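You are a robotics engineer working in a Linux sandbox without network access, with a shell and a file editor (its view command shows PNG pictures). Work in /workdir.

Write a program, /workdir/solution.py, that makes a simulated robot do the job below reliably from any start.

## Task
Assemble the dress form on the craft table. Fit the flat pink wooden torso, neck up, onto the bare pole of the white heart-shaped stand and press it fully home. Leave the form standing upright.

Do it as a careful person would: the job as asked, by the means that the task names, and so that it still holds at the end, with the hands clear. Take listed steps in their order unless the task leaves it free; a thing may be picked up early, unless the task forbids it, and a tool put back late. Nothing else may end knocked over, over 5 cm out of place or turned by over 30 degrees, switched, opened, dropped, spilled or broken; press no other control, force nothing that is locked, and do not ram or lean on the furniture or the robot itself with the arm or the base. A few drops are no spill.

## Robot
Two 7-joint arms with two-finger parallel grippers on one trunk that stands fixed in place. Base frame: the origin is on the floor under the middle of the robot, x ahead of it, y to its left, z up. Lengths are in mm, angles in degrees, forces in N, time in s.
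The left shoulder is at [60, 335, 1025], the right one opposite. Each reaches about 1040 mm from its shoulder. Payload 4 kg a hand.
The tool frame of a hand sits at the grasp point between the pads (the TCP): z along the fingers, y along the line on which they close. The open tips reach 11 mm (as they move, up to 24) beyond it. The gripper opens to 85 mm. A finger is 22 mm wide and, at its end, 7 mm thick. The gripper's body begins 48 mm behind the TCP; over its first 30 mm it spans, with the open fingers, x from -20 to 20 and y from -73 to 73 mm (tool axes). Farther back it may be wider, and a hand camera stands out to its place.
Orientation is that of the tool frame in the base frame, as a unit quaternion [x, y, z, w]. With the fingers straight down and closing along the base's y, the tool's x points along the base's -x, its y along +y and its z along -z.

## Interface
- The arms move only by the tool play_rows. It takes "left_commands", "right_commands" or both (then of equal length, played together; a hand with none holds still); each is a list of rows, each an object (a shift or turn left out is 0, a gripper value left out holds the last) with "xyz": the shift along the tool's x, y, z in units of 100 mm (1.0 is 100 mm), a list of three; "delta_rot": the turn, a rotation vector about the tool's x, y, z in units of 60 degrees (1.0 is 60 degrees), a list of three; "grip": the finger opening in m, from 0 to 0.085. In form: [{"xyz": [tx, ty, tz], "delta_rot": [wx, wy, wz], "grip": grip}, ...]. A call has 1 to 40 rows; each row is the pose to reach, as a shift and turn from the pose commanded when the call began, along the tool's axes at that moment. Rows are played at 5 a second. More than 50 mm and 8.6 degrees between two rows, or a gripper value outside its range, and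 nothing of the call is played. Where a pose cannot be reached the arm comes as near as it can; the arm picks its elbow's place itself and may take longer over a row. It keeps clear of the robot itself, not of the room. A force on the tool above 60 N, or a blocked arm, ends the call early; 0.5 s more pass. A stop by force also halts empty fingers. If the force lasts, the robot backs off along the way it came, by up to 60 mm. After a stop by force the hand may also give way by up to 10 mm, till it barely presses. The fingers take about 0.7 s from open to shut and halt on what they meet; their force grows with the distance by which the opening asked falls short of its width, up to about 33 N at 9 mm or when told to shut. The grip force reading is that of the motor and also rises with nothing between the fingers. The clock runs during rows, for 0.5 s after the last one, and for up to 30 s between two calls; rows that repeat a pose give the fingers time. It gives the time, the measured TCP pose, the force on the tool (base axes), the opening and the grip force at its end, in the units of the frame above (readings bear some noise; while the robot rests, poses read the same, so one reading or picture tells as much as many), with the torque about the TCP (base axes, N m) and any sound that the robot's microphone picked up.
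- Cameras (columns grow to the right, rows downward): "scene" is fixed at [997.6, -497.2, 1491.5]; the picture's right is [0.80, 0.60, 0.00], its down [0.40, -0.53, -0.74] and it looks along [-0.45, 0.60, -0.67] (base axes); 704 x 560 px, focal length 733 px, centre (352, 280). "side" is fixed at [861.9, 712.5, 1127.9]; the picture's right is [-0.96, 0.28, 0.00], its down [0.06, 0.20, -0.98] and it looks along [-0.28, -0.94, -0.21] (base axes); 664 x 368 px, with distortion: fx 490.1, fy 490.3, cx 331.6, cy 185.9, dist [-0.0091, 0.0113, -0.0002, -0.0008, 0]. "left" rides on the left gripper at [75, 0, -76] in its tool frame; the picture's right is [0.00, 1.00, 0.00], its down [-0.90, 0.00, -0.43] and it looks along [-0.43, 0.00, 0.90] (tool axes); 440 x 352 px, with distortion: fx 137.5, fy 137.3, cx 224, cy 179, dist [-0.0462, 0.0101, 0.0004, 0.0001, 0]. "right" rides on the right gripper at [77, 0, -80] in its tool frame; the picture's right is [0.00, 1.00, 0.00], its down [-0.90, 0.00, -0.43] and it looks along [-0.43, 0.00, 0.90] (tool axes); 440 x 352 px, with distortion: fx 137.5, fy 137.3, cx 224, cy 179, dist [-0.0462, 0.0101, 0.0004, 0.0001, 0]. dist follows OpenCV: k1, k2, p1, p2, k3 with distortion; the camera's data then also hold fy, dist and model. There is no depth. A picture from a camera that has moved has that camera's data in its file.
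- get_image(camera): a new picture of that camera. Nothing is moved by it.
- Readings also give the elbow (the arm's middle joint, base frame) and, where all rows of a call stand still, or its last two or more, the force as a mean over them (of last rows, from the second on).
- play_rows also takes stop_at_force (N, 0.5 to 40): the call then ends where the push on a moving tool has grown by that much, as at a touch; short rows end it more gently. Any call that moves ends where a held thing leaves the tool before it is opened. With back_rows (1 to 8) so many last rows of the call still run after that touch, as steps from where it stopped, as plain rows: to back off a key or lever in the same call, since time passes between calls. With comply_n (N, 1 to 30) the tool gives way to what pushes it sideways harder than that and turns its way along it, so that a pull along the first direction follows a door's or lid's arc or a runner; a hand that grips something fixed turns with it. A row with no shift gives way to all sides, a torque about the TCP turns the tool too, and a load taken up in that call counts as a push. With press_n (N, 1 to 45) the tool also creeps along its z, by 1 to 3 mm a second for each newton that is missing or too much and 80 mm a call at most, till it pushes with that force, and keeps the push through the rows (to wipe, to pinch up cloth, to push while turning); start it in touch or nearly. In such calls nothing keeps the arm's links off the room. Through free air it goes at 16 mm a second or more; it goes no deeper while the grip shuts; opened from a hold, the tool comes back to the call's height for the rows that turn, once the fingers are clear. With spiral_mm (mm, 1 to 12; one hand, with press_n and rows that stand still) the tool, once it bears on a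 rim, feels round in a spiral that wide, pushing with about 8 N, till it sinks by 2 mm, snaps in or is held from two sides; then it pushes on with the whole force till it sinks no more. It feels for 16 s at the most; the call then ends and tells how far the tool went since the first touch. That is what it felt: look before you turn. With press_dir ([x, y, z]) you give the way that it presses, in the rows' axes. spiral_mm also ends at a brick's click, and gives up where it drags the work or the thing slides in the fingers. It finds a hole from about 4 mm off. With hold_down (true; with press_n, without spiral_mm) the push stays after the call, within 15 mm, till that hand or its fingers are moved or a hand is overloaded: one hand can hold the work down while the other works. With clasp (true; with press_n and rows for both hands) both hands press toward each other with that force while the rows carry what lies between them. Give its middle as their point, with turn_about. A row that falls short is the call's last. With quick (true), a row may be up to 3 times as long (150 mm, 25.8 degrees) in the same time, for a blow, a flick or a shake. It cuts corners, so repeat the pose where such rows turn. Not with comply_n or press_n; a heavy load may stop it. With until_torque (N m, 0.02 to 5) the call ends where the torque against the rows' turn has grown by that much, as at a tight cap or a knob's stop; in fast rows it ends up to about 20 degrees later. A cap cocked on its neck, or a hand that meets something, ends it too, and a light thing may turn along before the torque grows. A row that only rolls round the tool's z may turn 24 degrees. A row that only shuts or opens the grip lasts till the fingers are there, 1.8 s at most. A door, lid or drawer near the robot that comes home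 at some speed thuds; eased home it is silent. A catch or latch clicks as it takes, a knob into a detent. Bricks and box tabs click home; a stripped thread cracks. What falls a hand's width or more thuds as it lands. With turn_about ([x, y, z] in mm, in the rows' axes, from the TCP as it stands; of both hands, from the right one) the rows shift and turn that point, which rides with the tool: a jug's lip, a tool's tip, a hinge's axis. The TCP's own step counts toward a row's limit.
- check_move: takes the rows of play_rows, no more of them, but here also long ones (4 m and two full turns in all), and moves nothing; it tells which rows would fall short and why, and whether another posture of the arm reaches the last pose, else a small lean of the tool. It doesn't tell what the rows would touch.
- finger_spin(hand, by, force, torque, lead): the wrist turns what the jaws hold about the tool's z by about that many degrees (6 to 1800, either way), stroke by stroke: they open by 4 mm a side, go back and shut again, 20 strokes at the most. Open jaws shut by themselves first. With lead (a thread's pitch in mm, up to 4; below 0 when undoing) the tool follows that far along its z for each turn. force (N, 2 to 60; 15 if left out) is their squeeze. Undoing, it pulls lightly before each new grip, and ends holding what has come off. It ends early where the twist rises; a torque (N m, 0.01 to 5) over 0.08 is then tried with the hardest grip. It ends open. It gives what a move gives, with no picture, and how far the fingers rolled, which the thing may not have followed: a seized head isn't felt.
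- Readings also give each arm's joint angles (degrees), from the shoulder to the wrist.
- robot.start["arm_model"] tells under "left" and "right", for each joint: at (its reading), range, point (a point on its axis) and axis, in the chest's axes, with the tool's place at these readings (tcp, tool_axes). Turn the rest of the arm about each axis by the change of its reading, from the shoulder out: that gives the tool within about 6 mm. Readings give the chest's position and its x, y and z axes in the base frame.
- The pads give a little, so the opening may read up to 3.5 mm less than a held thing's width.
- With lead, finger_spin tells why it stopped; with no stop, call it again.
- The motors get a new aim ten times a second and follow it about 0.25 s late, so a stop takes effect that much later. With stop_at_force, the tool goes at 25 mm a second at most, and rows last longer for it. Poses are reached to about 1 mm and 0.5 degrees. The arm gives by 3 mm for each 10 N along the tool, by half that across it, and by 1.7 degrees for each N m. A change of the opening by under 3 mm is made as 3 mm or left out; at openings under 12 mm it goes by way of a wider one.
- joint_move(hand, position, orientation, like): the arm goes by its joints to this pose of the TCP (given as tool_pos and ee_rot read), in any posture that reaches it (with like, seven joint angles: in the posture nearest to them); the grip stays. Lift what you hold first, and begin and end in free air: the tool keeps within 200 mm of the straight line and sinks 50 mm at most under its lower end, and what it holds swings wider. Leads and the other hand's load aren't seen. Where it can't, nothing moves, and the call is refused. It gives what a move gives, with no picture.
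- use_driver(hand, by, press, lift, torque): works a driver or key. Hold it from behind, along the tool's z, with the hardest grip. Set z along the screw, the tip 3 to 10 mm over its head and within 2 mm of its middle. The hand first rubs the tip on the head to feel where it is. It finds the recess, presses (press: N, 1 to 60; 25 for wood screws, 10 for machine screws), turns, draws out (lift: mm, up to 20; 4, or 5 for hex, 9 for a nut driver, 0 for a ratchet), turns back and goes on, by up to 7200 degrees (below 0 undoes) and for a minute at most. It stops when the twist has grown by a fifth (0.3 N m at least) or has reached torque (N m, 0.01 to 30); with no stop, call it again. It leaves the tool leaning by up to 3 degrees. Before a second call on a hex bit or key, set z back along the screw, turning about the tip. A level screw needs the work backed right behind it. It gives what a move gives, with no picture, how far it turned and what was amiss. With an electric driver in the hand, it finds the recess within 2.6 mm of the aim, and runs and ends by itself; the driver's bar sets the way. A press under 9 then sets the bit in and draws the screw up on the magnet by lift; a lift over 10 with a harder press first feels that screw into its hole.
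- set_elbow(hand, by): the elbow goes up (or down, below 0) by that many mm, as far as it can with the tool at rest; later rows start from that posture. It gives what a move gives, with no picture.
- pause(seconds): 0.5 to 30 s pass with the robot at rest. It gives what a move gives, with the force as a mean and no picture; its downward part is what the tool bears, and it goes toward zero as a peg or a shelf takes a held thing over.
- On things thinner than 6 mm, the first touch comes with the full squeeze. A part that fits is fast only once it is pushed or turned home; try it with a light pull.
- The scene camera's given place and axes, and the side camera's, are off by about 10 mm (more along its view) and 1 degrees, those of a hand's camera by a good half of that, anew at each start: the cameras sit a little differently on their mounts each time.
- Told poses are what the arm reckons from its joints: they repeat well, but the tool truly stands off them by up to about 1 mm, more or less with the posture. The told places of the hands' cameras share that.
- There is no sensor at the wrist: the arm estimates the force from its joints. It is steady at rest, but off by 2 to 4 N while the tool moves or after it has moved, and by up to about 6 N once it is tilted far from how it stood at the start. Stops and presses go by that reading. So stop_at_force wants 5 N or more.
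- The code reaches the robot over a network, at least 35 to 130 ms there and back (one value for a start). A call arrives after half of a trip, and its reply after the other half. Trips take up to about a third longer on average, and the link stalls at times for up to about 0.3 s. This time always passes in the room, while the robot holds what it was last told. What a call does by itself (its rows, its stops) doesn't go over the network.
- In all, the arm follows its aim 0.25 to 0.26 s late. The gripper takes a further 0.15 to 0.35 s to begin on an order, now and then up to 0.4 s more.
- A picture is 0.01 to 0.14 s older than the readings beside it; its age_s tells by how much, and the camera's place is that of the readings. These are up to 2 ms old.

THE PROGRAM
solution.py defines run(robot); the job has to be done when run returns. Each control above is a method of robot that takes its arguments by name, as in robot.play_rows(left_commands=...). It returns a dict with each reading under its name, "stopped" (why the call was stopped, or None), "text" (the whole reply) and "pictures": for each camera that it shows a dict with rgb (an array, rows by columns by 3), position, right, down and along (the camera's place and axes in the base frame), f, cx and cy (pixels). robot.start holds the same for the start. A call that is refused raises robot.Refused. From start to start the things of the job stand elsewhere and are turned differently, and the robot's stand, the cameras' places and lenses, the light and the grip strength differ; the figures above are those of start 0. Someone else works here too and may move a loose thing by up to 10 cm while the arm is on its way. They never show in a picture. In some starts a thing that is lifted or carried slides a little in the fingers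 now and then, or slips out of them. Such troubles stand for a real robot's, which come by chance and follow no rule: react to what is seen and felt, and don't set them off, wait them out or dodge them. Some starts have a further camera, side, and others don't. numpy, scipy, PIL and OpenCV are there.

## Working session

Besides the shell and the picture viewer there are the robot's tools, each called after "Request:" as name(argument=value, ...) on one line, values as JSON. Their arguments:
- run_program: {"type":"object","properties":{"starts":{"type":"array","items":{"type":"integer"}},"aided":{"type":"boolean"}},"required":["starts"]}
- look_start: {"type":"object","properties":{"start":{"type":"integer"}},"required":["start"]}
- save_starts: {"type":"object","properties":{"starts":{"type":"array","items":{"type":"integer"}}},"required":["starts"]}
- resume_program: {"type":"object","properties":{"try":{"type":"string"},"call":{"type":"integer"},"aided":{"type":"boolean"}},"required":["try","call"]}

Start 0 reads:
t: 0.0
left_tool_pos: [431.9, 158.9, 1088.2]
left_ee_rot: [0.0, 1.0, 0.001, 0.001]
left_wrist_force: [0.0, 0.0, 0.0]
left_ft_torque: [0.0, 0.0, 0.0]
left_finger_gap: 85.1
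left_finger_force: 0.1
left_joint angles: [-0.3, 16.3, -34.1, 82.5, 9.2, 84.0, 146.4]
left_elbow: [175.1, 336.9, 1429.9]
right_tool_pos: [417.6, -192.9, 1074.9]
right_ee_rot: [0.0, 1.0, 0.001, 0.001]
right_wrist_force: [0.0, 0.0, 0.0]
right_ft_torque: [0.0, 0.0, 0.0]
right_finger_gap: 85.1
right_finger_force: 0.1
right_joint angles: [-23.3, 18.4, -59.9, 88.7, 16.0, 82.0, 142.4]
right_elbow: [174.1, -388.1, 1426.0]
chest position: [0.1, -0.0, 1024.8]
chest axes: [[1.0, 0.0, 0.0], [0.0, 1.0, 0.0], [0.0, 0.0, 1.0]]
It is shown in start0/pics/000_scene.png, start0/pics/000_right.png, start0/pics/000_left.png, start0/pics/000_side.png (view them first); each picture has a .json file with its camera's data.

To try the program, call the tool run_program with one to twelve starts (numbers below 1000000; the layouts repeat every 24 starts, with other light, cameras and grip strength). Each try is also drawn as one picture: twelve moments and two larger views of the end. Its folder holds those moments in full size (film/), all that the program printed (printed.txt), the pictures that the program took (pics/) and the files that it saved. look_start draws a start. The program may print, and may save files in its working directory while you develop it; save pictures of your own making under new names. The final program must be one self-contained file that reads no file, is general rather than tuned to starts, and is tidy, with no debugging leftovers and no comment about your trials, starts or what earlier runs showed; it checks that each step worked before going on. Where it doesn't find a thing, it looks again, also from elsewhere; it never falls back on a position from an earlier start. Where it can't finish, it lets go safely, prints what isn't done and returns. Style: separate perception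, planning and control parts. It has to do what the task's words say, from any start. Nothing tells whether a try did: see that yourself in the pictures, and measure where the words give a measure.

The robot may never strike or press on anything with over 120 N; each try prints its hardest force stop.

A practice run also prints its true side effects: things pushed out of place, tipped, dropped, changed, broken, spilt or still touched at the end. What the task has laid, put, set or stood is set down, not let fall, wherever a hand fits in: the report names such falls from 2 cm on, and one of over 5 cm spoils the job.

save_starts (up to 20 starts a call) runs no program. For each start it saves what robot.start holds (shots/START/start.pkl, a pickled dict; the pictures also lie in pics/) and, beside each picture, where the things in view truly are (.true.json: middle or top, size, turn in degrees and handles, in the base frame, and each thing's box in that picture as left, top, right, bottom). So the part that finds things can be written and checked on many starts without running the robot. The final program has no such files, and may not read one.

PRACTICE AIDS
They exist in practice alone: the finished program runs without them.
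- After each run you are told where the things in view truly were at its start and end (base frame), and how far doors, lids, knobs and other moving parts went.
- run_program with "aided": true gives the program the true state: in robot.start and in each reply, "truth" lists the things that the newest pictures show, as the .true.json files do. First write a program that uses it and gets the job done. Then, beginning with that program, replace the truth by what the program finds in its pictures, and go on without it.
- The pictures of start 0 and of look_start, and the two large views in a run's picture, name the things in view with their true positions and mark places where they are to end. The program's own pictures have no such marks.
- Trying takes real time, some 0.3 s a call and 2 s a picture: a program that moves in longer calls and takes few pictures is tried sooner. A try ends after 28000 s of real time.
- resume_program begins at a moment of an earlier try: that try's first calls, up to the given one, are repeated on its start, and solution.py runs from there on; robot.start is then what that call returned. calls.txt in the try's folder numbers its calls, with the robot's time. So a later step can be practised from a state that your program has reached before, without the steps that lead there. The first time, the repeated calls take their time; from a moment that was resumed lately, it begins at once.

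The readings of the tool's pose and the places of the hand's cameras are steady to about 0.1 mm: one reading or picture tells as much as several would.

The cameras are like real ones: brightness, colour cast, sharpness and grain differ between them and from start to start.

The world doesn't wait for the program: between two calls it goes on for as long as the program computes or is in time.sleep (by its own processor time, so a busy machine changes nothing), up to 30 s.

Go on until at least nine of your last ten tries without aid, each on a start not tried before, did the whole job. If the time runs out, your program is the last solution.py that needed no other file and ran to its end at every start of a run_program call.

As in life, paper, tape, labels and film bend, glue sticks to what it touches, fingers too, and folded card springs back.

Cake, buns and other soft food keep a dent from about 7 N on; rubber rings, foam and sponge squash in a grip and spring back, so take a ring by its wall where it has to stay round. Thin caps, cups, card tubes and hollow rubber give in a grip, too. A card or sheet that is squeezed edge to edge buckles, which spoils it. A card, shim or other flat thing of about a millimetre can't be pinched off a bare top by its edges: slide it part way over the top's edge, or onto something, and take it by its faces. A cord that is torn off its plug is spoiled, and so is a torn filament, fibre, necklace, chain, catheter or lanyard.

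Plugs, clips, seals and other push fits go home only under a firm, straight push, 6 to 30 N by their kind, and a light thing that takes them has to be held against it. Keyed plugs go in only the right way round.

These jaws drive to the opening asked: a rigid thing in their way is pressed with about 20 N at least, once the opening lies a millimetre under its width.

```bash
cd /workdir; ls -laR . | head -50; cat start0/pics/*.json; nproc; python3 -c "import cv2, scipy, numpy; print(cv2.__version__, scipy.__version__, numpy.__version__)"
```

```text
.:
total 16
drwxr-xr-x  4 agent agent 4096 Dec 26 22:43 .
drwxr-xr-x 22 root  root  4096 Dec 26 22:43 ..
drwxr-xr-x  2 agent agent 4096 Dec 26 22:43 pics
drwxr-xr-x  3 agent agent 4096 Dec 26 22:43 start0

./pics:
total 8
drwxr-xr-x 2 agent agent 4096 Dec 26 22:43 .
drwxr-xr-x 4 agent agent 4096 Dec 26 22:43 ..

./start0:
total 12
drwxr-xr-x 3 agent agent 4096 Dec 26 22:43 .
drwxr-xr-x 4 agent agent 4096 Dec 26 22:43 ..
drwxr-xr-x 2 agent agent 4096 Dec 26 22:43 pics

./start0/pics:
total 1256
drwxr-xr-x 2 agent agent   4096 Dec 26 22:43 .
drwxr-xr-x 3 agent agent   4096 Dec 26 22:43 ..
-rw-r--r-- 1 agent agent    268 Jan  1  1970 000_left.json
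-rw-r--r-- 1 agent agent 192626 Jan  1  1970 000_left.png
-rw-r--r-- 1 agent agent    271 Jan  1  1970 000_right.json
-rw-r--r-- 1 agent agent 217910 Jan  1  1970 000_right.png
-rw-r--r-- 1 agent agent    195 Jan  1  1970 000_scene.json
-rw-r--r-- 1 agent agent 589544 Jan  1  1970 000_scene.png
-rw-r--r-- 1 agent agent    276 Jan  1  1970 000_side.json
-rw-r--r-- 1 agent agent 253631 Jan  1  1970 000_side.png
{"position": [357.4, 157.4, 1164.2], "right": [0.0013, 1.0, 0.0017], "down": [0.902, -0.0019, 0.4319], "along": [0.4319, 0.001, -0.902], "f": 137.5, "cx": 224.0, "cy": 179.0, "fy": 137.3, "dist": [-0.0462, 0.0101, 0.0004, 0.0001, 0], "model": "radial", "age_s": 0.039}{"position": [339.4, -193.5, 1154.2], "right": [0.0015, 1.0, 0.0016], "down": [0.9022, -0.002, 0.4312], "along": [0.4312, 0.0008, -0.9022], "f": 137.5, "cx": 224.0, "cy": 179.0, "fy": 137.3, "dist": [-0.0462, 0.0101, 0.0004, 0.0001, 0], "model": "radial", "age_s": 0.042}{"position": [997.6, -497.2, 1491.5], "right": [0.799, 0.6013, 0.0], "down": [0.4011, -0.5331, -0.7449], "along": [-0.4479, 0.5952, -0.6671], "f": 733.2, "cx": 352.0, "cy": 280.0, "age_s": 0.025}{"position": [861.9, 712.5, 1127.9], "right": [-0.9595, 0.2818, 0.0], "down": [0.0599, 0.2038, -0.9772], "along": [-0.2754, -0.9376, -0.2124], "f": 490.1, "cx": 331.6, "cy": 185.9, "fy": 490.3, "dist": [-0.0091, 0.0113, -0.0002, -0.0008, 0], "model": "radial", "age_s": 0.033}2
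4.12.0 1.16.1 2.3.5
```

View /workdir/start0/pics/000_scene.png

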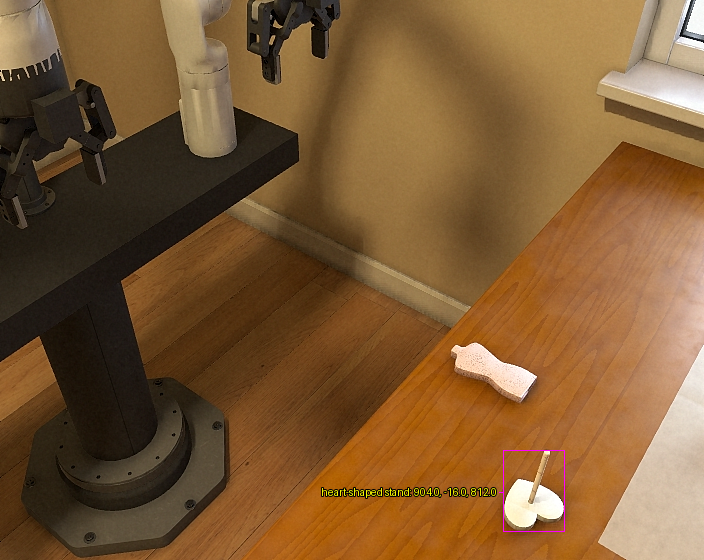

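View /workdir/start0/pics/000_right.png

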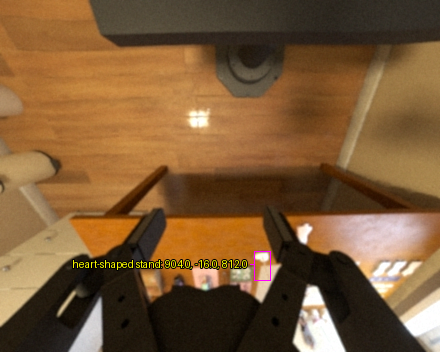

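View /workdir/start0/pics/000_left.png

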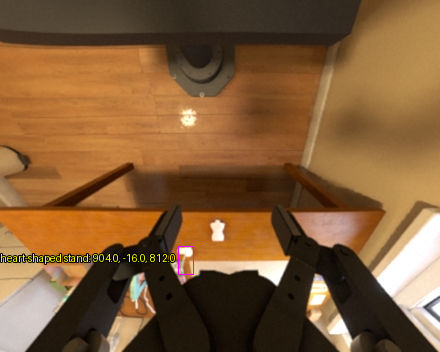

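View /workdir/start0/pics/000_side.png

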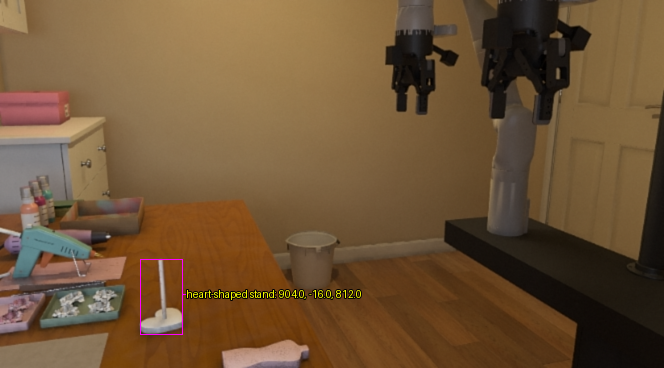

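Request:
save_starts(starts=[0,1,2,3,4,5,6,7,8,9,10,11,12,13,14,15,16,17,18,19])

```text
shots/0: start.pkl, pics/000_scene.true.json, pics/000_right.true.json, pics/000_left.true.json, pics/000_side.true.json
shots/1: start.pkl, pics/000_scene.true.json, pics/000_right.true.json, pics/000_left.true.json, pics/000_side.true.json
shots/2: start.pkl, pics/000_scene.true.json, pics/000_right.true.json, pics/000_left.true.json, pics/000_side.true.json
shots/3: start.pkl, pics/000_scene.true.json, pics/000_right.true.json, pics/000_left.true.json, pics/000_side.true.json
shots/4: start.pkl, pics/000_scene.true.json, pics/000_right.true.json, pics/000_left.true.json, pics/000_side.true.json
shots/5: start.pkl, pics/000_scene.true.json, pics/000_right.true.json, pics/000_left.true.json, pics/000_side.true.json
shots/6: start.pkl, pics/000_scene.true.json, pics/000_right.true.json, pics/000_left.true.json, pics/000_side.true.json
shots/7: start.pkl, pics/000_scene.true.json, pics/000_right.true.json, pics/000_left.true.json, pics/000_side.true.json
shots/8: start.pkl, pics/000_scene.true.json, pics/000_right.true.json, pics/000_left.true.json, pics/000_side.true.json
shots/9: start.pkl, pics/000_scene.true.json, pics/000_right.true.json, pics/000_left.true.json, pics/000_side.true.json
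shots/10: start.pkl, pics/000_scene.true.json, pics/000_right.true.json, pics/000_left.true.json, pics/000_side.true.json
shots/11: start.pkl, pics/000_scene.true.json, pics/000_right.true.json, pics/000_left.true.json, pics/000_side.true.json
shots/12: start.pkl, pics/000_scene.true.json, pics/000_right.true.json, pics/000_left.true.json, pics/000_side.true.json
shots/13: start.pkl, pics/000_scene.true.json, pics/000_right.true.json, pics/000_left.true.json, pics/000_side.true.json
shots/14: start.pkl, pics/000_scene.true.json, pics/000_right.true.json, pics/000_left.true.json, pics/000_side.true.json
shots/15: start.pkl, pics/000_scene.true.json, pics/000_right.true.json, pics/000_left.true.json, pics/000_side.true.json
shots/16: start.pkl, pics/000_scene.true.json, pics/000_right.true.json, pics/000_left.true.json, pics/000_side.true.json
shots/17: start.pkl, pics/000_scene.true.json, pics/000_right.true.json, pics/000_left.true.json, pics/000_side.true.json
shots/18: start.pkl, pics/000_scene.true.json, pics/000_right.true.json, pics/000_left.true.json, pics/000_side.true.json
shots/19: start.pkl, pics/000_scene.true.json, pics/000_right.true.json, pics/000_left.true.json, pics/000_side.true.json
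```

Request:
save_starts(starts=[20,21,22,23,24,25,26,27,28,29,30,31,32,33,34,35,36,37,38,39])

```text
shots/20: start.pkl, pics/000_scene.true.json, pics/000_right.true.json, pics/000_left.true.json, pics/000_side.true.json
shots/21: start.pkl, pics/000_scene.true.json, pics/000_right.true.json, pics/000_left.true.json, pics/000_side.true.json
shots/22: start.pkl, pics/000_scene.true.json, pics/000_right.true.json, pics/000_left.true.json, pics/000_side.true.json
shots/23: start.pkl, pics/000_scene.true.json, pics/000_right.true.json, pics/000_left.true.json, pics/000_side.true.json
shots/24: start.pkl, pics/000_scene.true.json, pics/000_right.true.json, pics/000_left.true.json, pics/000_side.true.json
shots/25: start.pkl, pics/000_scene.true.json, pics/000_right.true.json, pics/000_left.true.json, pics/000_side.true.json
shots/26: start.pkl, pics/000_scene.true.json, pics/000_right.true.json, pics/000_left.true.json, pics/000_side.true.json
shots/27: start.pkl, pics/000_scene.true.json, pics/000_right.true.json, pics/000_left.true.json, pics/000_side.true.json
shots/28: start.pkl, pics/000_scene.true.json, pics/000_right.true.json, pics/000_left.true.json, pics/000_side.true.json
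shots/29: start.pkl, pics/000_scene.true.json, pics/000_right.true.json, pics/000_left.true.json, pics/000_side.true.json
shots/30: start.pkl, pics/000_scene.true.json, pics/000_right.true.json, pics/000_left.true.json, pics/000_side.true.json
shots/31: start.pkl, pics/000_scene.true.json, pics/000_right.true.json, pics/000_left.true.json, pics/000_side.true.json
shots/32: start.pkl, pics/000_scene.true.json, pics/000_right.true.json, pics/000_left.true.json, pics/000_side.true.json
shots/33: start.pkl, pics/000_scene.true.json, pics/000_right.true.json, pics/000_left.true.json, pics/000_side.true.json
shots/34: start.pkl, pics/000_scene.true.json, pics/000_right.true.json, pics/000_left.true.json, pics/000_side.true.json
shots/35: start.pkl, pics/000_scene.true.json, pics/000_right.true.json, pics/000_left.true.json, pics/000_side.true.json
shots/36: start.pkl, pics/000_scene.true.json, pics/000_right.true.json, pics/000_left.true.json, pics/000_side.true.json
shots/37: start.pkl, pics/000_scene.true.json, pics/000_right.true.json, pics/000_left.true.json, pics/000_side.true.json
shots/38: start.pkl, pics/000_scene.true.json, pics/000_right.true.json, pics/000_left.true.json, pics/000_side.true.json
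shots/39: start.pkl, pics/000_scene.true.json, pics/000_right.true.json, pics/000_left.true.json, pics/000_side.true.json
```

```bash
cd /workdir; ls -R shots/0; for f in shots/0/pics/*.true.json; do echo $f; cat $f; echo; done; python3 -c "
import pickle
d=pickle.load(open('shots/0/start.pkl','rb'))
for k,v in d.items():
    if k=='pictures':
        for c,p in v.items(): print(c,{a:(b if a!='rgb' else b.shape) for a,b in p.items()})
    else: print(k,repr(v))
"
```

```text
shots/0:
pics
start.pkl

shots/0/pics:
000_left.json
000_left.png
000_left.true.json
000_right.json
000_right.png
000_right.true.json
000_scene.json
000_scene.png
000_scene.true.json
000_side.json
000_side.png
000_side.true.json
shots/0/pics/000_left.true.json
{"time_s": 0.0, "things": [{"name": "heart-shaped stand", "centre": [904.0, -16.0, 812.0], "size": [67.0, 57.0, 104.0], "yaw": -126.0, "tilt": 0, "foot_top_z": [760.0, 864.0], "box": [178, 246, 193, 274]}]}
shots/0/pics/000_right.true.json
{"time_s": 0.0, "things": [{"name": "heart-shaped stand", "centre": [904.0, -16.0, 812.0], "size": [67.0, 57.0, 104.0], "yaw": -126.0, "tilt": 0, "foot_top_z": [760.0, 864.0], "box": [254, 251, 270, 280]}]}
shots/0/pics/000_scene.true.json
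{"time_s": 0.0, "things": [{"name": "heart-shaped stand", "centre": [904.0, -16.0, 812.0], "size": [67.0, 57.0, 104.0], "yaw": -126.0, "tilt": 0, "foot_top_z": [760.0, 864.0], "box": [503, 450, 564, 531]}]}
shots/0/pics/000_side.true.json
{"time_s": 0.0, "things": [{"name": "heart-shaped stand", "centre": [904.0, -16.0, 812.0], "size": [67.0, 57.0, 104.0], "yaw": -126.0, "tilt": 0, "foot_top_z": [760.0, 864.0], "box": [140, 259, 182, 334]}]}
stopped None
text 't: 0.0\nleft_tool_pos: [431.9, 158.9, 1088.2]\nleft_ee_rot: [0.0, 1.0, 0.001, 0.001]\nleft_wrist_force: [0.0, 0.0, 0.0]\nleft_ft_torque: [0.0, 0.0, 0.0]\nleft_finger_gap: 85.1\nleft_finger_force: 0.1\nleft_joint angles: [-0.3, 16.3, -34.1, 82.5, 9.2, 84.0, 146.4]\nleft_elbow: [175.1, 336.9, 1429.9]\nright_tool_pos: [417.6, -192.9, 1074.9]\nright_ee_rot: [0.0, 1.0, 0.001, 0.001]\nright_wrist_force: [0.0, 0.0, 0.0]\nright_ft_torque: [0.0, 0.0, 0.0]\nright_finger_gap: 85.1\nright_finger_force: 0.1\nright_joint angles: [-23.3, 18.4, -59.9, 88.7, 16.0, 82.0, 142.4]\nright_elbow: [174.1, -388.1, 1426.0]\nchest position: [0.1, -0.0, 1024.8]\nchest axes: [[1.0, 0.0, 0.0], [0.0, 1.0, 0.0], [0.0, 0.0, 1.0]]'
t 0.0
left_tool_pos [431.9, 158.9, 1088.2]
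left_ee_rot [0.0, 1.0, 0.001, 0.001]
left_wrist_force [0.0, 0.0, 0.0]
left_ft_torque [0.0, 0.0, 0.0]
left_finger_gap 85.1
left_finger_force 0.1
left_joint angles [-0.3, 16.3, -34.1, 82.5, 9.2, 84.0, 146.4]
left_elbow [175.1, 336.9, 1429.9]
right_tool_pos [417.6, -192.9, 1074.9]
right_ee_rot [0.0, 1.0, 0.001, 0.001]
right_wrist_force [0.0, 0.0, 0.0]
right_ft_torque [0.0, 0.0, 0.0]
right_finger_gap 85.1
right_finger_force 0.1
right_joint angles [-23.3, 18.4, -59.9, 88.7, 16.0, 82.0, 142.4]
right_elbow [174.1, -388.1, 1426.0]
chest position [0.1, -0.0, 1024.8]
chest axes [[1.0, 0.0, 0.0], [0.0, 1.0, 0.0], [0.0, 0.0, 1.0]]
scene {'position': array([ 997.6, -497.2, 1491.5]), 'right': array([0.799 , 0.6013, 0.    ]), 'down': array([ 0.4011, -0.5331, -0.7449]), 'along': array([-0.4479,  0.5952, -0.6671]), 'f': 733.2, 'cx': 352.0, 'cy': 280.0, 'age_s': 0.025, 'rgb': (560, 704, 3)}
right {'position': array([ 339.4, -193.5, 1154.2]), 'right': array([0.0015, 1.    , 0.0016]), 'down': array([ 0.9022, -0.002 ,  0.4312]), 'along': array([ 4.312e-01,  8.000e-04, -9.022e-01]), 'f': 137.5, 'cx': 224.0, 'cy': 179.0, 'fy': 137.3, 'dist': array([-0.0462,  0.0101,  0.0004,  0.0001,  0.    ]), 'model': 'radial', 'age_s': 0.042, 'rgb': (352, 440, 3)}
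left {'position': array([ 357.4,  157.4, 1164.2]), 'right': array([0.0013, 1.    , 0.0017]), 'down': array([ 0.902 , -0.0019,  0.4319]), 'along': array([ 0.4319,  0.001 , -0.902 ]), 'f': 137.5, 'cx': 224.0, 'cy': 179.0, 'fy': 137.3, 'dist': array([-0.0462,  0.0101,  0.0004,  0.0001,  0.    ]), 'model': 'radial', 'age_s': 0.039, 'rgb': (352, 440, 3)}
side {'position': array([ 861.9,  712.5, 1127.9]), 'right': array([-0.9595,  0.2818,  0.    ]), 'down': array([ 0.0599,  0.2038, -0.9772]), 'along': array([-0.2754, -0.9376, -0.2124]), 'f': 490.1, 'cx': 331.6, 'cy': 185.9, 'fy': 490.3, 'dist': array([-0.0091,  0.0113, -0.0002, -0.0008,  0.    ]), 'model': 'radial', 'age_s': 0.033, 'rgb': (368, 664, 3)}
arm_model {'left': {'at': [-0.33, 16.32, -34.1, 82.46, 9.21, 83.97, 146.35], 'range': [[-175.0, 175.0], [-126.0, 126.0], [-175.0, 175.0], [2.0, 145.0], [-175.0, 175.0], [-117.0, 117.0], [-175.0, 175.0]], 'point': [[60.0, 330.0, -128.4], [60.0, 335.4, 0.0], [119.1, 342.1, 201.9], [174.8, 337.1, 404.8], [343.9, 217.0, 384.0], [431.5, 158.5, 372.9], [431.6, 158.5, 205.4]], 'axis': [[0.0, 0.0, -1.0], [-0.0057, 1.0, 0.0], [0.281, 0.0016, 0.9597], [0.5333, 0.8311, -0.1576], [0.8279, -0.5511, -0.1048], [0.5543, 0.8323, 0.0017], [0.0012, 0.0012, -1.0]], 'slides': [False, False, False, False, False, False, False], 'tcp': [431.8, 158.7, 63.4], 'tool_axes': [[-1.0, 0.0003, -0.0012], [0.0003, 1.0, 0.0012], [0.0012, 0.0012, -1.0]]}, 'right': {'at': [-23.27, 18.43, -59.86, 88.68, 16.0, 82.05, 142.45], 'range': [[-175.0, 175.0], [-126.0, 126.0], [-175.0, 175.0], [2.0, 145.0], [-175.0, 175.0], [-117.0, 117.0], [-175.0, 175.0]], 'point': [[60.0, -330.0, -128.4], [57.9, -334.9, 0.0], [116.5, -367.1, 199.6], [174.0, -388.3, 400.9], [334.3, -257.6, 374.1], [417.4, -193.6, 359.6], [417.4, -193.2, 192.2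]], 'axis': [[0.0, 0.0, 1.0], [0.395, 0.9187, 0.0], [-0.2905, 0.1249, -0.9487], [-0.5554, 0.7853, 0.2735], [-0.7857, -0.6033, 0.1369], [-0.609, 0.7932, 0.0004], [-0.0009, -0.0012, 1.0]], 'slides': [False, False, False, False, False, False, False], 'tcp': [417.6, -193.0, 50.1], 'tool_axes': [[-1.0, 0.0007, -0.0009], [0.0007, 1.0, 0.0012], [0.0009, 0.0012, -1.0]]}}
```

```bash
cd /workdir; python3 -c "
import pickle,json,numpy as np,cv2
ims=[]
for s in range(40):
    d=pickle.load(open(f'shots/{s}/start.pkl','rb'))
    t=json.load(open(f'shots/{s}/pics/000_scene.true.json'))['things']
    print(s,list(d['pictures']),[(x['name'][:8],x['centre'],x['size'],x['yaw'],x['foot_top_z']) for x in t],d['chest position'],d['pictures']['scene']['position'],d['pictures']['scene']['along'],d['pictures']['scene']['f'],d['pictures']['scene']['rgb'].shape)
    im=d['pictures']['scene']['rgb'][:,:,::-1].copy()
    im=cv2.resize(im,(480,382),interpolation=cv2.INTER_AREA)
    cv2.putText(im,str(s),(5,25),0,0.9,(0,255,0),2)
    ims.append(im)
for k in range(3):
    cv2.imwrite(f'/tmp/m{k}.png',np.vstack([np.hstack(ims[k*12+r*4:k*12+r*4+4]) for r in range(3)]))
"
```

```text
0 ['scene', 'right', 'left', 'side'] [('heart-sh', [904.0, -16.0, 812.0], [67.0, 57.0, 104.0], -126.0, [760.0, 864.0])] [0.1, -0.0, 1024.8] [ 997.6 -497.2 1491.5] [-0.4479  0.5952 -0.6671] 733.2 (560, 704, 3)
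1 ['scene', 'right', 'left', 'side'] [('heart-sh', [845.0, -83.0, 812.0], [67.0, 57.0, 104.0], 59.0, [760.0, 864.0])] [0.3, -0.1, 1025.0] [1083.2  149.5 1594.1] [-0.5614 -0.1573 -0.8124] 691.1 (560, 704, 3)
2 ['scene', 'right', 'left', 'side'] [('heart-sh', [822.0, -244.0, 812.0], [67.0, 57.0, 104.0], -95.0, [760.0, 864.0])] [0.0, -0.1, 1024.7] [ 699.9 -498.1 1621.7] [-0.1509  0.5226 -0.8391] 612.0 (560, 704, 3)
3 ['scene', 'right', 'left', 'side'] [('heart-sh', [833.0, -148.0, 812.0], [67.0, 57.0, 104.0], -3.0, [760.0, 864.0])] [-0.0, -0.0, 1024.8] [ 813.5  531.4 1448.6] [-0.2504 -0.7552 -0.6057] 690.3 (560, 704, 3)
4 ['scene', 'right', 'left', 'side'] [('heart-sh', [934.0, -27.0, 812.0], [67.0, 57.0, 104.0], -124.0, [760.0, 864.0])] [-0.0, -0.2, 1024.6] [1053.5  282.7 1639. ] [-0.521  -0.3366 -0.7844] 640.3 (560, 704, 3)
5 ['scene', 'right', 'left', 'side'] [('heart-sh', [836.0, 4.0, 812.0], [67.0, 57.0, 104.0], -118.0, [760.0, 864.0]), ('pink tor', [723.0, 80.0, 766.0], [54.0, 12.0, 113.0], -90.0, [760.0, 772.0])] [0.1, 0.1, 1024.8] [1128.6  377.8 1445.2] [-0.6623 -0.4241 -0.6176] 769.3 (560, 704, 3)
6 ['scene', 'right', 'left', 'side'] [('heart-sh', [814.0, -28.0, 812.0], [67.0, 57.0, 104.0], 94.0, [760.0, 864.0])] [0.1, 0.1, 1024.9] [1098.1  127.8 1552.5] [-0.6042 -0.0487 -0.7953] 769.3 (560, 704, 3)
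7 ['scene', 'right', 'left', 'side'] [('heart-sh', [918.0, -176.0, 812.0], [67.0, 57.0, 104.0], -139.0, [760.0, 864.0])] [0.2, 0.1, 1024.9] [1221.6   38.9 1570.4] [-0.6603 -0.115  -0.7422] 655.9 (560, 704, 3)
8 ['scene', 'right', 'left', 'side'] [('heart-sh', [721.0, -13.0, 812.0], [67.0, 57.0, 104.0], -60.0, [760.0, 864.0])] [0.0, 0.0, 1024.7] [1106.2 -178.7 1482.9] [-0.702   0.2311 -0.6737] 741.8 (560, 704, 3)
9 ['scene', 'right', 'left', 'side'] [('heart-sh', [866.0, -303.0, 812.0], [67.0, 57.0, 104.0], 157.0, [760.0, 864.0]), ('pink tor', [773.0, 130.0, 766.0], [54.0, 12.0, 113.0], -90.0, [760.0, 772.0])] [0.1, -0.1, 1024.9] [1117.3  319.5 1535.8] [-0.528  -0.4899 -0.6937] 701.0 (560, 704, 3)
10 ['scene', 'right', 'left', 'side'] [('heart-sh', [832.0, -318.0, 812.0], [67.0, 57.0, 104.0], -21.0, [760.0, 864.0]), ('pink tor', [723.0, 80.0, 766.0], [54.0, 12.0, 113.0], -90.0, [760.0, 772.0])] [-0.1, -0.1, 1024.8] [ 951.8 -706.8 1403.3] [-0.4485  0.6515 -0.6118] 610.1 (560, 704, 3)
11 ['scene', 'right', 'left', 'side'] [('heart-sh', [833.0, -75.0, 812.0], [67.0, 57.0, 104.0], 27.0, [760.0, 864.0])] [0.1, -0.0, 1024.7] [1062.2  296.9 1524.7] [-0.5551 -0.3685 -0.7457] 656.1 (560, 704, 3)
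12 ['scene', 'right', 'left', 'side'] [('heart-sh', [883.0, -84.0, 812.0], [67.0, 57.0, 104.0], -84.0, [760.0, 864.0])] [-0.0, -0.0, 1024.9] [1075.6  462.8 1395. ] [-0.5406 -0.6181 -0.5707] 753.9 (560, 704, 3)
13 ['scene', 'right', 'left', 'side'] [('heart-sh', [782.0, 27.0, 812.0], [67.0, 57.0, 104.0], -98.0, [760.0, 864.0]), ('pink tor', [723.0, 130.0, 766.0], [54.0, 12.0, 113.0], -90.0, [760.0, 772.0])] [-0.1, -0.2, 1024.8] [ 994.6  441.3 1428.8] [-0.5705 -0.5244 -0.6321] 769.3 (560, 704, 3)
14 ['scene', 'right', 'left', 'side'] [('heart-sh', [839.0, -320.0, 812.0], [67.0, 57.0, 104.0], 81.0, [760.0, 864.0])] [0.1, -0.2, 1024.9] [ 921.9 -586.4 1557.2] [-0.357   0.5211 -0.7753] 572.7 (560, 704, 3)
15 ['scene', 'right', 'left', 'side'] [('heart-sh', [955.0, -233.0, 812.0], [67.0, 57.0, 104.0], 53.0, [760.0, 864.0])] [-0.0, 0.0, 1024.7] [ 928.   411.5 1598.7] [-0.2804 -0.577  -0.7671] 667.2 (560, 704, 3)
16 ['scene', 'right', 'left', 'side'] [('heart-sh', [775.0, -100.0, 812.0], [67.0, 57.0, 104.0], -117.0, [760.0, 864.0])] [-0.1, -0.2, 1024.8] [1167.5  214.9 1415.4] [-0.7172 -0.2613 -0.646 ] 755.8 (560, 704, 3)
17 ['scene', 'right', 'left', 'side'] [('heart-sh', [873.0, 5.0, 812.0], [67.0, 57.0, 104.0], 103.0, [760.0, 864.0])] [-0.0, 0.2, 1024.8] [1081.4  -36.5 1634.8] [-0.5577  0.0525 -0.8284] 574.4 (560, 704, 3)
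18 ['scene', 'right', 'left', 'side'] [('heart-sh', [766.0, -76.0, 812.0], [67.0, 57.0, 104.0], 69.0, [760.0, 864.0])] [-0.1, 0.1, 1024.7] [ 861.6 -570.8 1394.6] [-0.352   0.7429 -0.5694] 769.3 (560, 704, 3)
19 ['scene', 'right', 'left', 'side'] [('heart-sh', [953.0, -230.0, 812.0], [67.0, 57.0, 104.0], -86.0, [760.0, 864.0])] [-0.1, 0.0, 1024.8] [ 677.7  595.5 1530.7] [-0.0341 -0.7417 -0.6698] 717.6 (560, 704, 3)
20 ['scene', 'right', 'left', 'side'] [('heart-sh', [909.0, -190.0, 812.0], [67.0, 57.0, 104.0], -166.0, [760.0, 864.0])] [0.0, -0.2, 1024.6] [ 646.6  612.7 1441.1] [-0.0216 -0.8125 -0.5826] 769.3 (560, 704, 3)
21 ['scene', 'right', 'left', 'side'] [('heart-sh', [908.0, 56.0, 812.0], [67.0, 57.0, 104.0], -12.0, [760.0, 864.0]), ('pink tor', [773.0, 130.0, 766.0], [54.0, 12.0, 113.0], -90.0, [760.0, 772.0])] [0.0, -0.1, 1024.8] [1060.1 -512.  1402.2] [-0.513   0.658  -0.5512] 732.7 (560, 704, 3)
22 ['scene', 'right', 'left', 'side'] [('heart-sh', [773.0, -220.0, 812.0], [67.0, 57.0, 104.0], 90.0, [760.0, 864.0])] [-0.1, 0.1, 1024.8] [1229.1  144.7 1365.6] [-0.784  -0.267  -0.5604] 748.6 (560, 704, 3)
23 ['scene', 'right', 'left', 'side'] [('heart-sh', [798.0, 10.0, 812.0], [67.0, 57.0, 104.0], -98.0, [760.0, 864.0])] [-0.0, -0.1, 1024.8] [1076.4 -389.6 1415.8] [-0.6279  0.5206 -0.5786] 734.4 (560, 704, 3)
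24 ['scene', 'right', 'left', 'side'] [('heart-sh', [904.0, -16.0, 812.0], [67.0, 57.0, 104.0], -126.0, [760.0, 864.0])] [0.0, -0.0, 1024.8] [1182.1 -274.7 1518.9] [-0.6485  0.2975 -0.7007] 607.5 (560, 704, 3)
25 ['scene', 'right', 'left', 'side'] [('heart-sh', [845.0, -83.0, 812.0], [67.0, 57.0, 104.0], 59.0, [760.0, 864.0])] [-0.0, 0.0, 1024.9] [1124.9   60.7 1545.5] [-0.6173 -0.0428 -0.7856] 702.4 (560, 704, 3)
26 ['scene', 'right', 'left', 'side'] [('heart-sh', [822.0, -244.0, 812.0], [67.0, 57.0, 104.0], -95.0, [760.0, 864.0])] [0.1, -0.1, 1024.8] [1253.5 -182.9 1432.5] [-0.7509  0.161  -0.6405] 748.4 (560, 704, 3)
27 ['scene', 'right', 'left', 'side'] [('heart-sh', [833.0, -148.0, 812.0], [67.0, 57.0, 104.0], -3.0, [760.0, 864.0])] [-0.0, -0.1, 1024.6] [1119.4 -229.1 1550.5] [-0.6082  0.2146 -0.7642] 633.9 (560, 704, 3)
28 ['scene', 'right', 'left', 'side'] [('heart-sh', [934.0, -27.0, 812.0], [67.0, 57.0, 104.0], -124.0, [760.0, 864.0])] [0.1, -0.1, 1024.8] [1220.4  -15.4 1592.6] [-0.6317  0.0084 -0.7751] 603.8 (560, 704, 3)
29 ['scene', 'right', 'left', 'side'] [('heart-sh', [836.0, 4.0, 812.0], [67.0, 57.0, 104.0], -118.0, [760.0, 864.0]), ('pink tor', [723.0, 80.0, 766.0], [54.0, 12.0, 113.0], -90.0, [760.0, 772.0])] [0.0, -0.0, 1024.8] [ 954.   393.  1535.8] [-0.4713 -0.5319 -0.7035] 756.3 (560, 704, 3)
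30 ['scene', 'right', 'left', 'side'] [('heart-sh', [814.0, -28.0, 812.0], [67.0, 57.0, 104.0], 94.0, [760.0, 864.0])] [0.1, 0.0, 1024.8] [ 896.1 -379.5 1571. ] [-0.4123  0.5126 -0.7532] 641.2 (560, 704, 3)
31 ['scene', 'right', 'left', 'side'] [('heart-sh', [918.0, -176.0, 812.0], [67.0, 57.0, 104.0], -139.0, [760.0, 864.0])] [0.0, -0.1, 1024.9] [1025.4  515.3 1412.5] [-0.4331 -0.7186 -0.544 ] 729.7 (560, 704, 3)
32 ['scene', 'right', 'left', 'side'] [('heart-sh', [721.0, -13.0, 812.0], [67.0, 57.0, 104.0], -60.0, [760.0, 864.0])] [0.0, -0.0, 1024.6] [1093.   435.2 1335.2] [-0.6935 -0.4877 -0.5302] 734.0 (560, 704, 3)
33 ['scene', 'right', 'left', 'side'] [('heart-sh', [866.0, -303.0, 812.0], [67.0, 57.0, 104.0], 157.0, [760.0, 864.0]), ('pink tor', [773.0, 130.0, 766.0], [54.0, 12.0, 113.0], -90.0, [760.0, 772.0])] [-0.1, 0.1, 1024.8] [1167.8  -81.5 1627. ] [-0.6284 -0.0418 -0.7767] 655.7 (560, 704, 3)
34 ['scene', 'right', 'left', 'side'] [('heart-sh', [832.0, -318.0, 812.0], [67.0, 57.0, 104.0], -21.0, [760.0, 864.0]), ('pink tor', [723.0, 80.0, 766.0], [54.0, 12.0, 113.0], -90.0, [760.0, 772.0])] [0.1, -0.1, 1024.8] [1151.5 -439.8 1501.2] [-0.6196  0.3452 -0.705 ] 588.5 (560, 704, 3)
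35 ['scene', 'right', 'left', 'side'] [('heart-sh', [833.0, -75.0, 812.0], [67.0, 57.0, 104.0], 27.0, [760.0, 864.0])] [0.1, 0.1, 1024.8] [ 733.3 -473.3 1533.4] [-0.1593  0.6278 -0.7619] 769.3 (560, 704, 3)
36 ['scene', 'right', 'left', 'side'] [('heart-sh', [883.0, -84.0, 812.0], [67.0, 57.0, 104.0], -84.0, [760.0, 864.0])] [-0.1, -0.1, 1024.6] [1201.  -465.5 1842. ] [-0.4984  0.3659 -0.786 ] 769.3 (560, 704, 3)
37 ['scene', 'right', 'left', 'side'] [('heart-sh', [782.0, 27.0, 812.0], [67.0, 57.0, 104.0], -98.0, [760.0, 864.0])] [-0.1, 0.2, 1024.6] [1057.9 -239.5 1540.3] [-0.6314  0.307  -0.7121] 651.1 (560, 704, 3)
38 ['scene', 'right', 'left', 'side'] [('heart-sh', [839.0, -320.0, 812.0], [67.0, 57.0, 104.0], 81.0, [760.0, 864.0])] [-0.0, 0.1, 1024.8] [1165.4  -22.7 1604.6] [-0.644  -0.1176 -0.7559] 650.8 (560, 704, 3)
39 ['scene', 'right', 'left', 'side'] [('heart-sh', [955.0, -233.0, 812.0], [67.0, 57.0, 104.0], 53.0, [760.0, 864.0]), ('pink tor', [823.0, 130.0, 766.0], [54.0, 12.0, 113.0], -90.0, [760.0, 772.0])] [0.0, 0.0, 1024.6] [1036.2  574.  1384.6] [-0.3948 -0.7442 -0.5388] 715.3 (560, 704, 3)
```

View /tmp/m0.png

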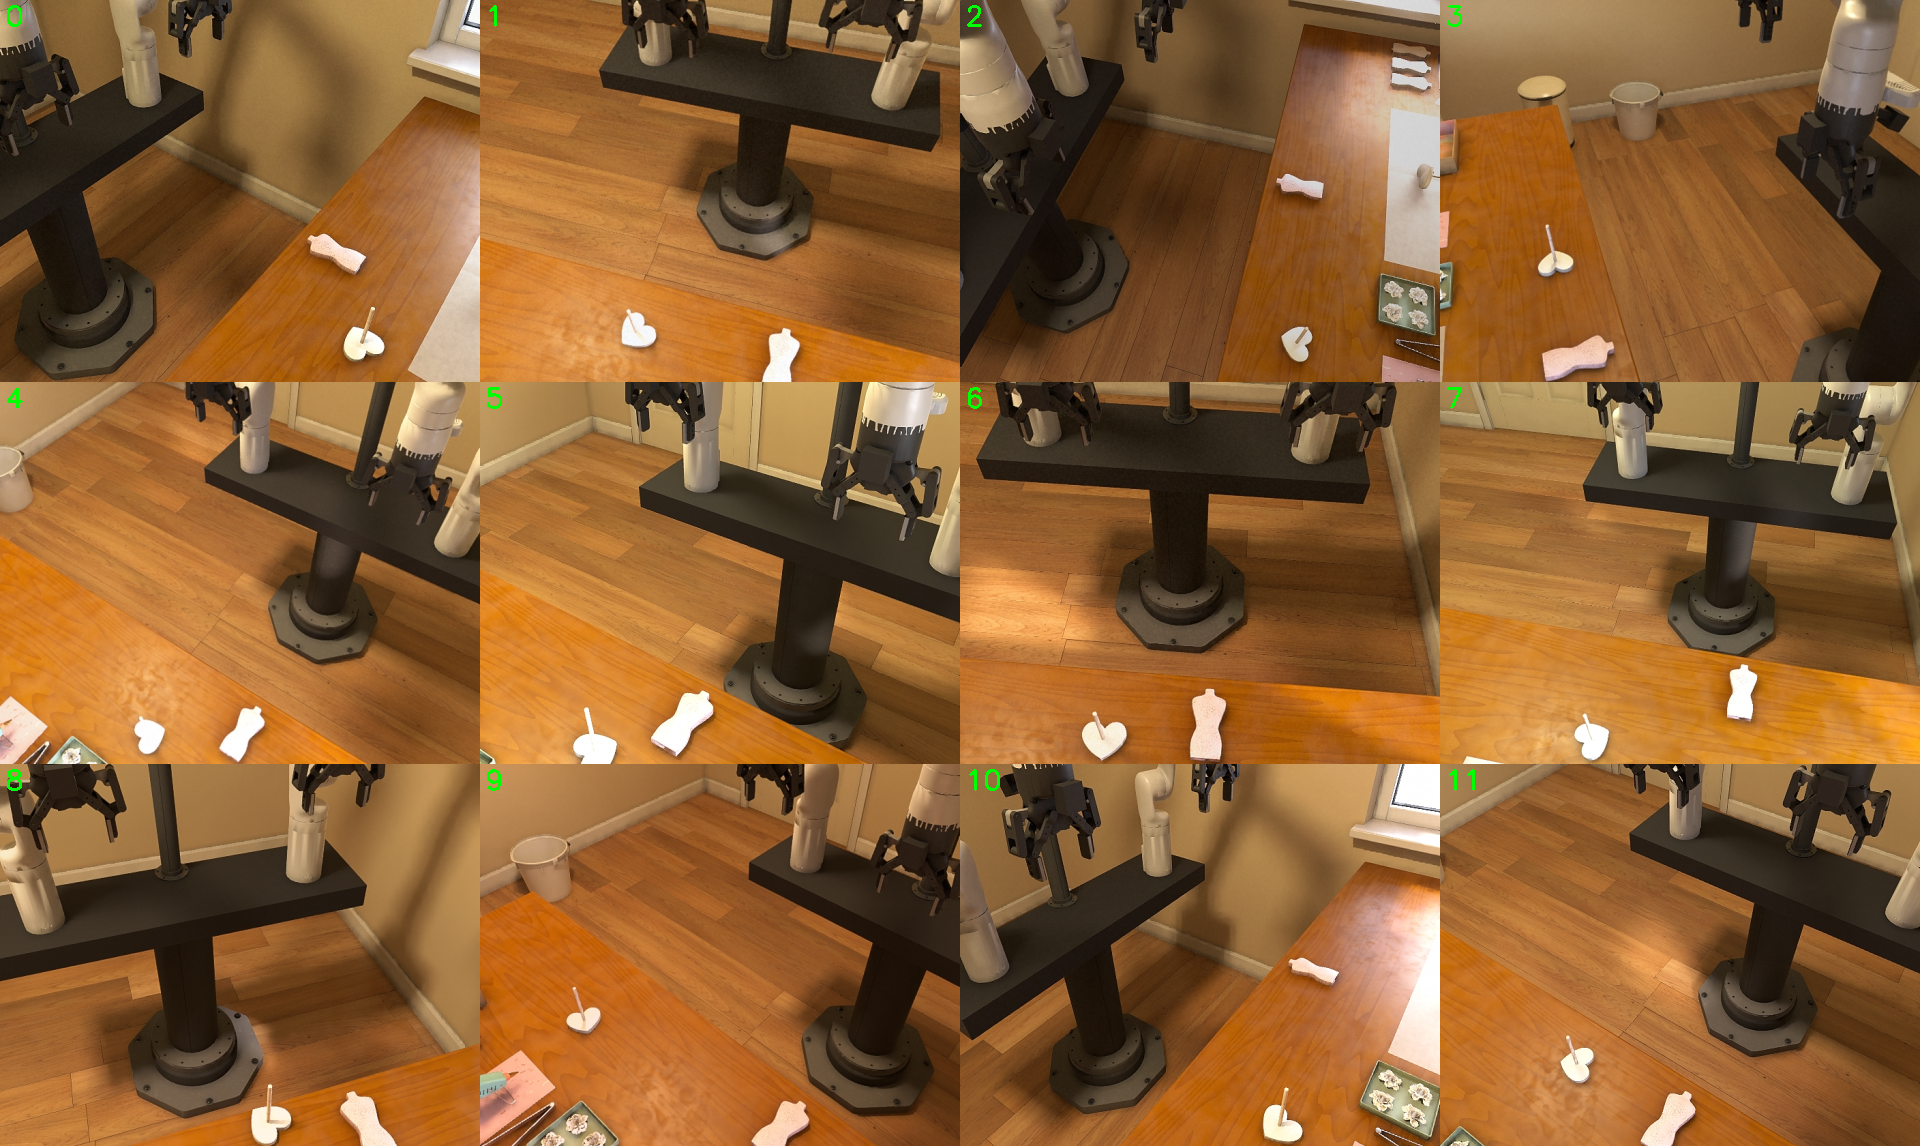

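View /tmp/m1.png

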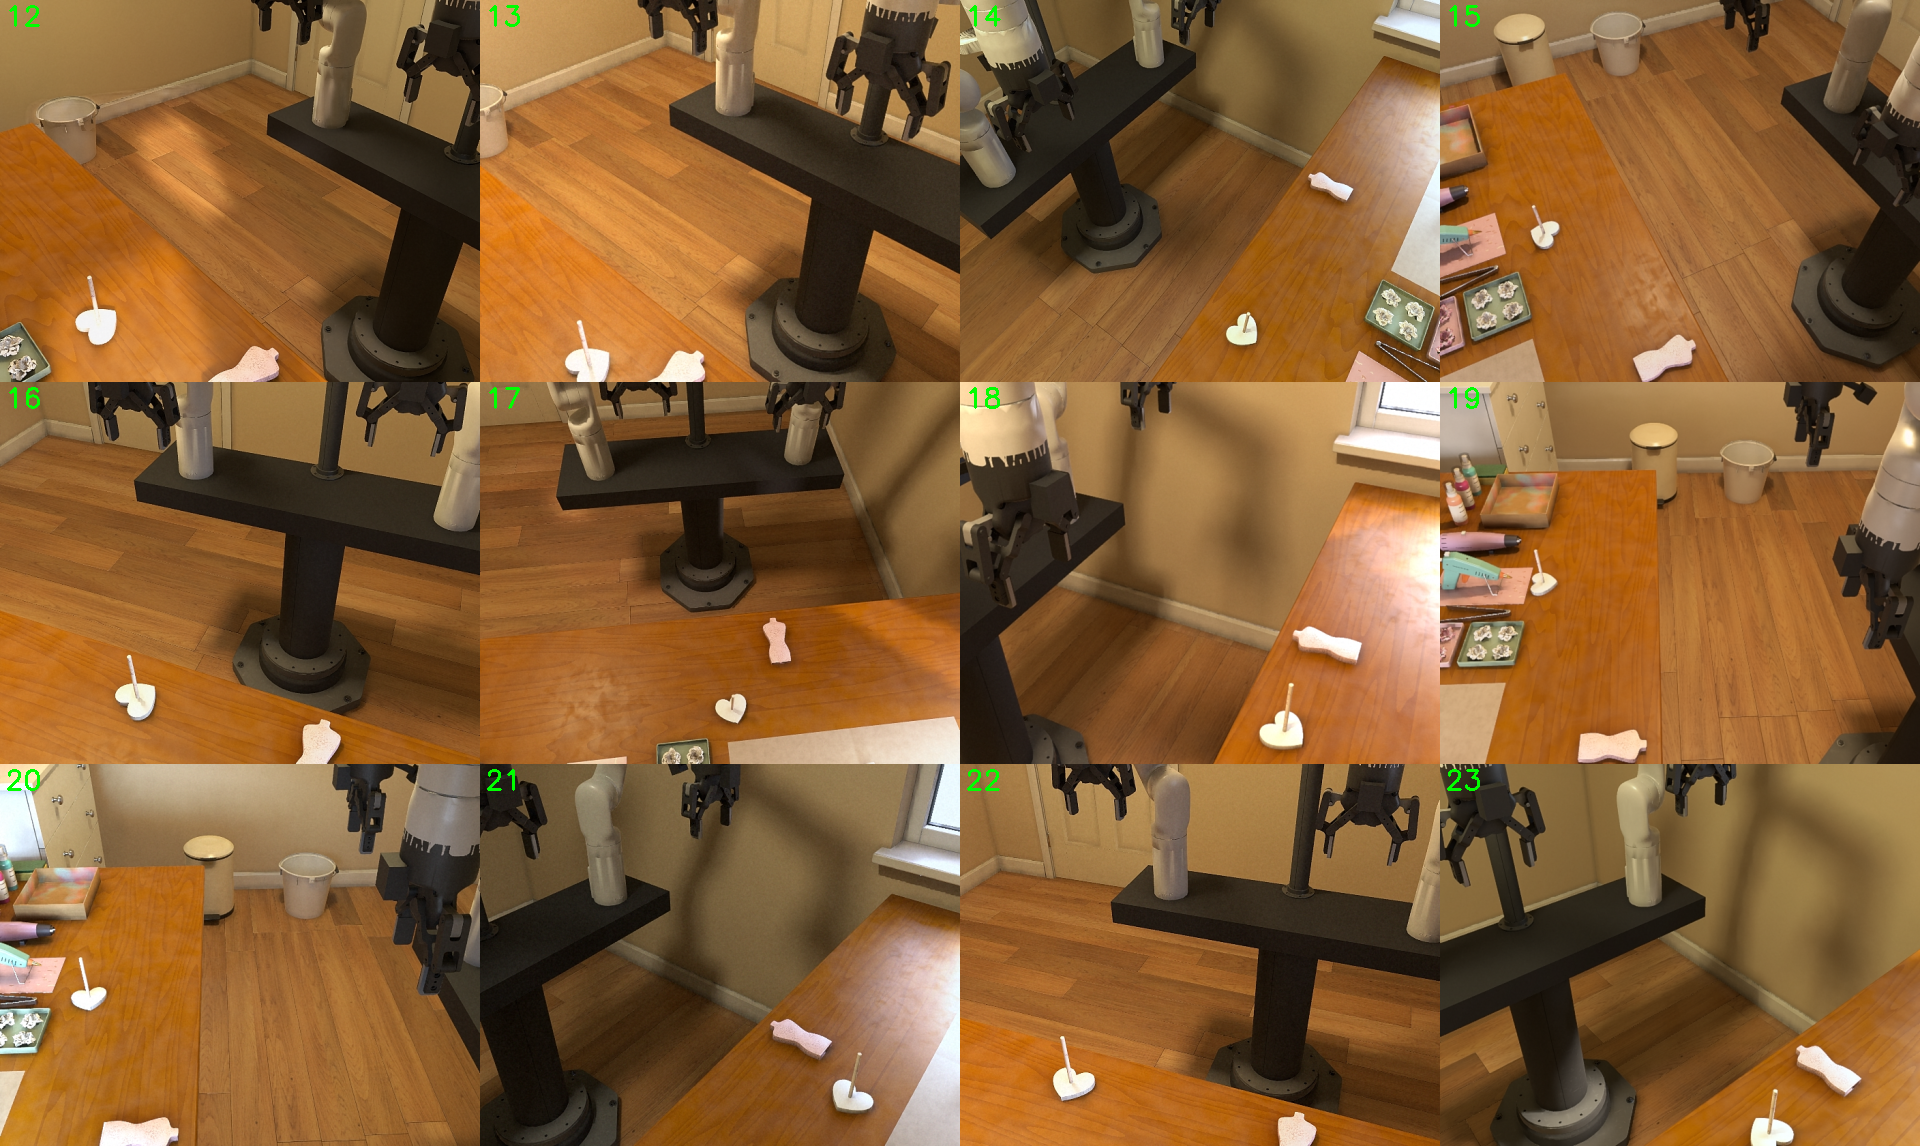

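```bash
cd /workdir; cat shots/5/pics/000_scene.true.json; echo;  cat shots/5/pics/000_side.true.json; echo; grep -l pink shots/*/pics/*.true.json
```

```text
{"time_s": 0.0, "things": [{"name": "heart-shaped stand", "centre": [836.0, 4.0, 812.0], "size": [67.0, 57.0, 104.0], "yaw": -118.0, "tilt": 0, "foot_top_z": [760.0, 864.0], "box": [137, 477, 201, 560]}, {"name": "pink torso", "centre": [723.0, 80.0, 766.0], "size": [54.0, 12.0, 113.0], "yaw": -90.0, "tilt": 90, "foot_top_z": [760.0, 772.0], "box": [251, 453, 342, 549]}]}
{"time_s": 0.0, "things": [{"name": "heart-shaped stand", "centre": [836.0, 4.0, 812.0], "size": [67.0, 57.0, 104.0], "yaw": -118.0, "tilt": 0, "foot_top_z": [760.0, 864.0], "box": [459, 286, 501, 362]}, {"name": "pink torso", "centre": [723.0, 80.0, 766.0], "size": [54.0, 12.0, 113.0], "yaw": -90.0, "tilt": 90, "foot_top_z": [760.0, 772.0], "box": [379, 286, 448, 317]}]}
shots/10/pics/000_left.true.json
shots/10/pics/000_right.true.json
shots/10/pics/000_scene.true.json
shots/10/pics/000_side.true.json
shots/13/pics/000_left.true.json
shots/13/pics/000_right.true.json
shots/13/pics/000_scene.true.json
shots/13/pics/000_side.true.json
shots/21/pics/000_left.true.json
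shots/21/pics/000_right.true.json
shots/21/pics/000_scene.true.json
shots/21/pics/000_side.true.json
shots/29/pics/000_left.true.json
shots/29/pics/000_right.true.json
shots/29/pics/000_scene.true.json
shots/29/pics/000_side.true.json
shots/33/pics/000_left.true.json
shots/33/pics/000_right.true.json
shots/33/pics/000_scene.true.json
shots/33/pics/000_side.true.json
shots/34/pics/000_left.true.json
shots/34/pics/000_right.true.json
shots/34/pics/000_scene.true.json
shots/34/pics/000_side.true.json
shots/39/pics/000_left.true.json
shots/39/pics/000_right.true.json
shots/39/pics/000_scene.true.json
shots/39/pics/000_side.true.json
shots/5/pics/000_left.true.json
shots/5/pics/000_right.true.json
shots/5/pics/000_scene.true.json
shots/5/pics/000_side.true.json
shots/9/pics/000_left.true.json
shots/9/pics/000_right.true.json
shots/9/pics/000_scene.true.json
shots/9/pics/000_side.true.json
```

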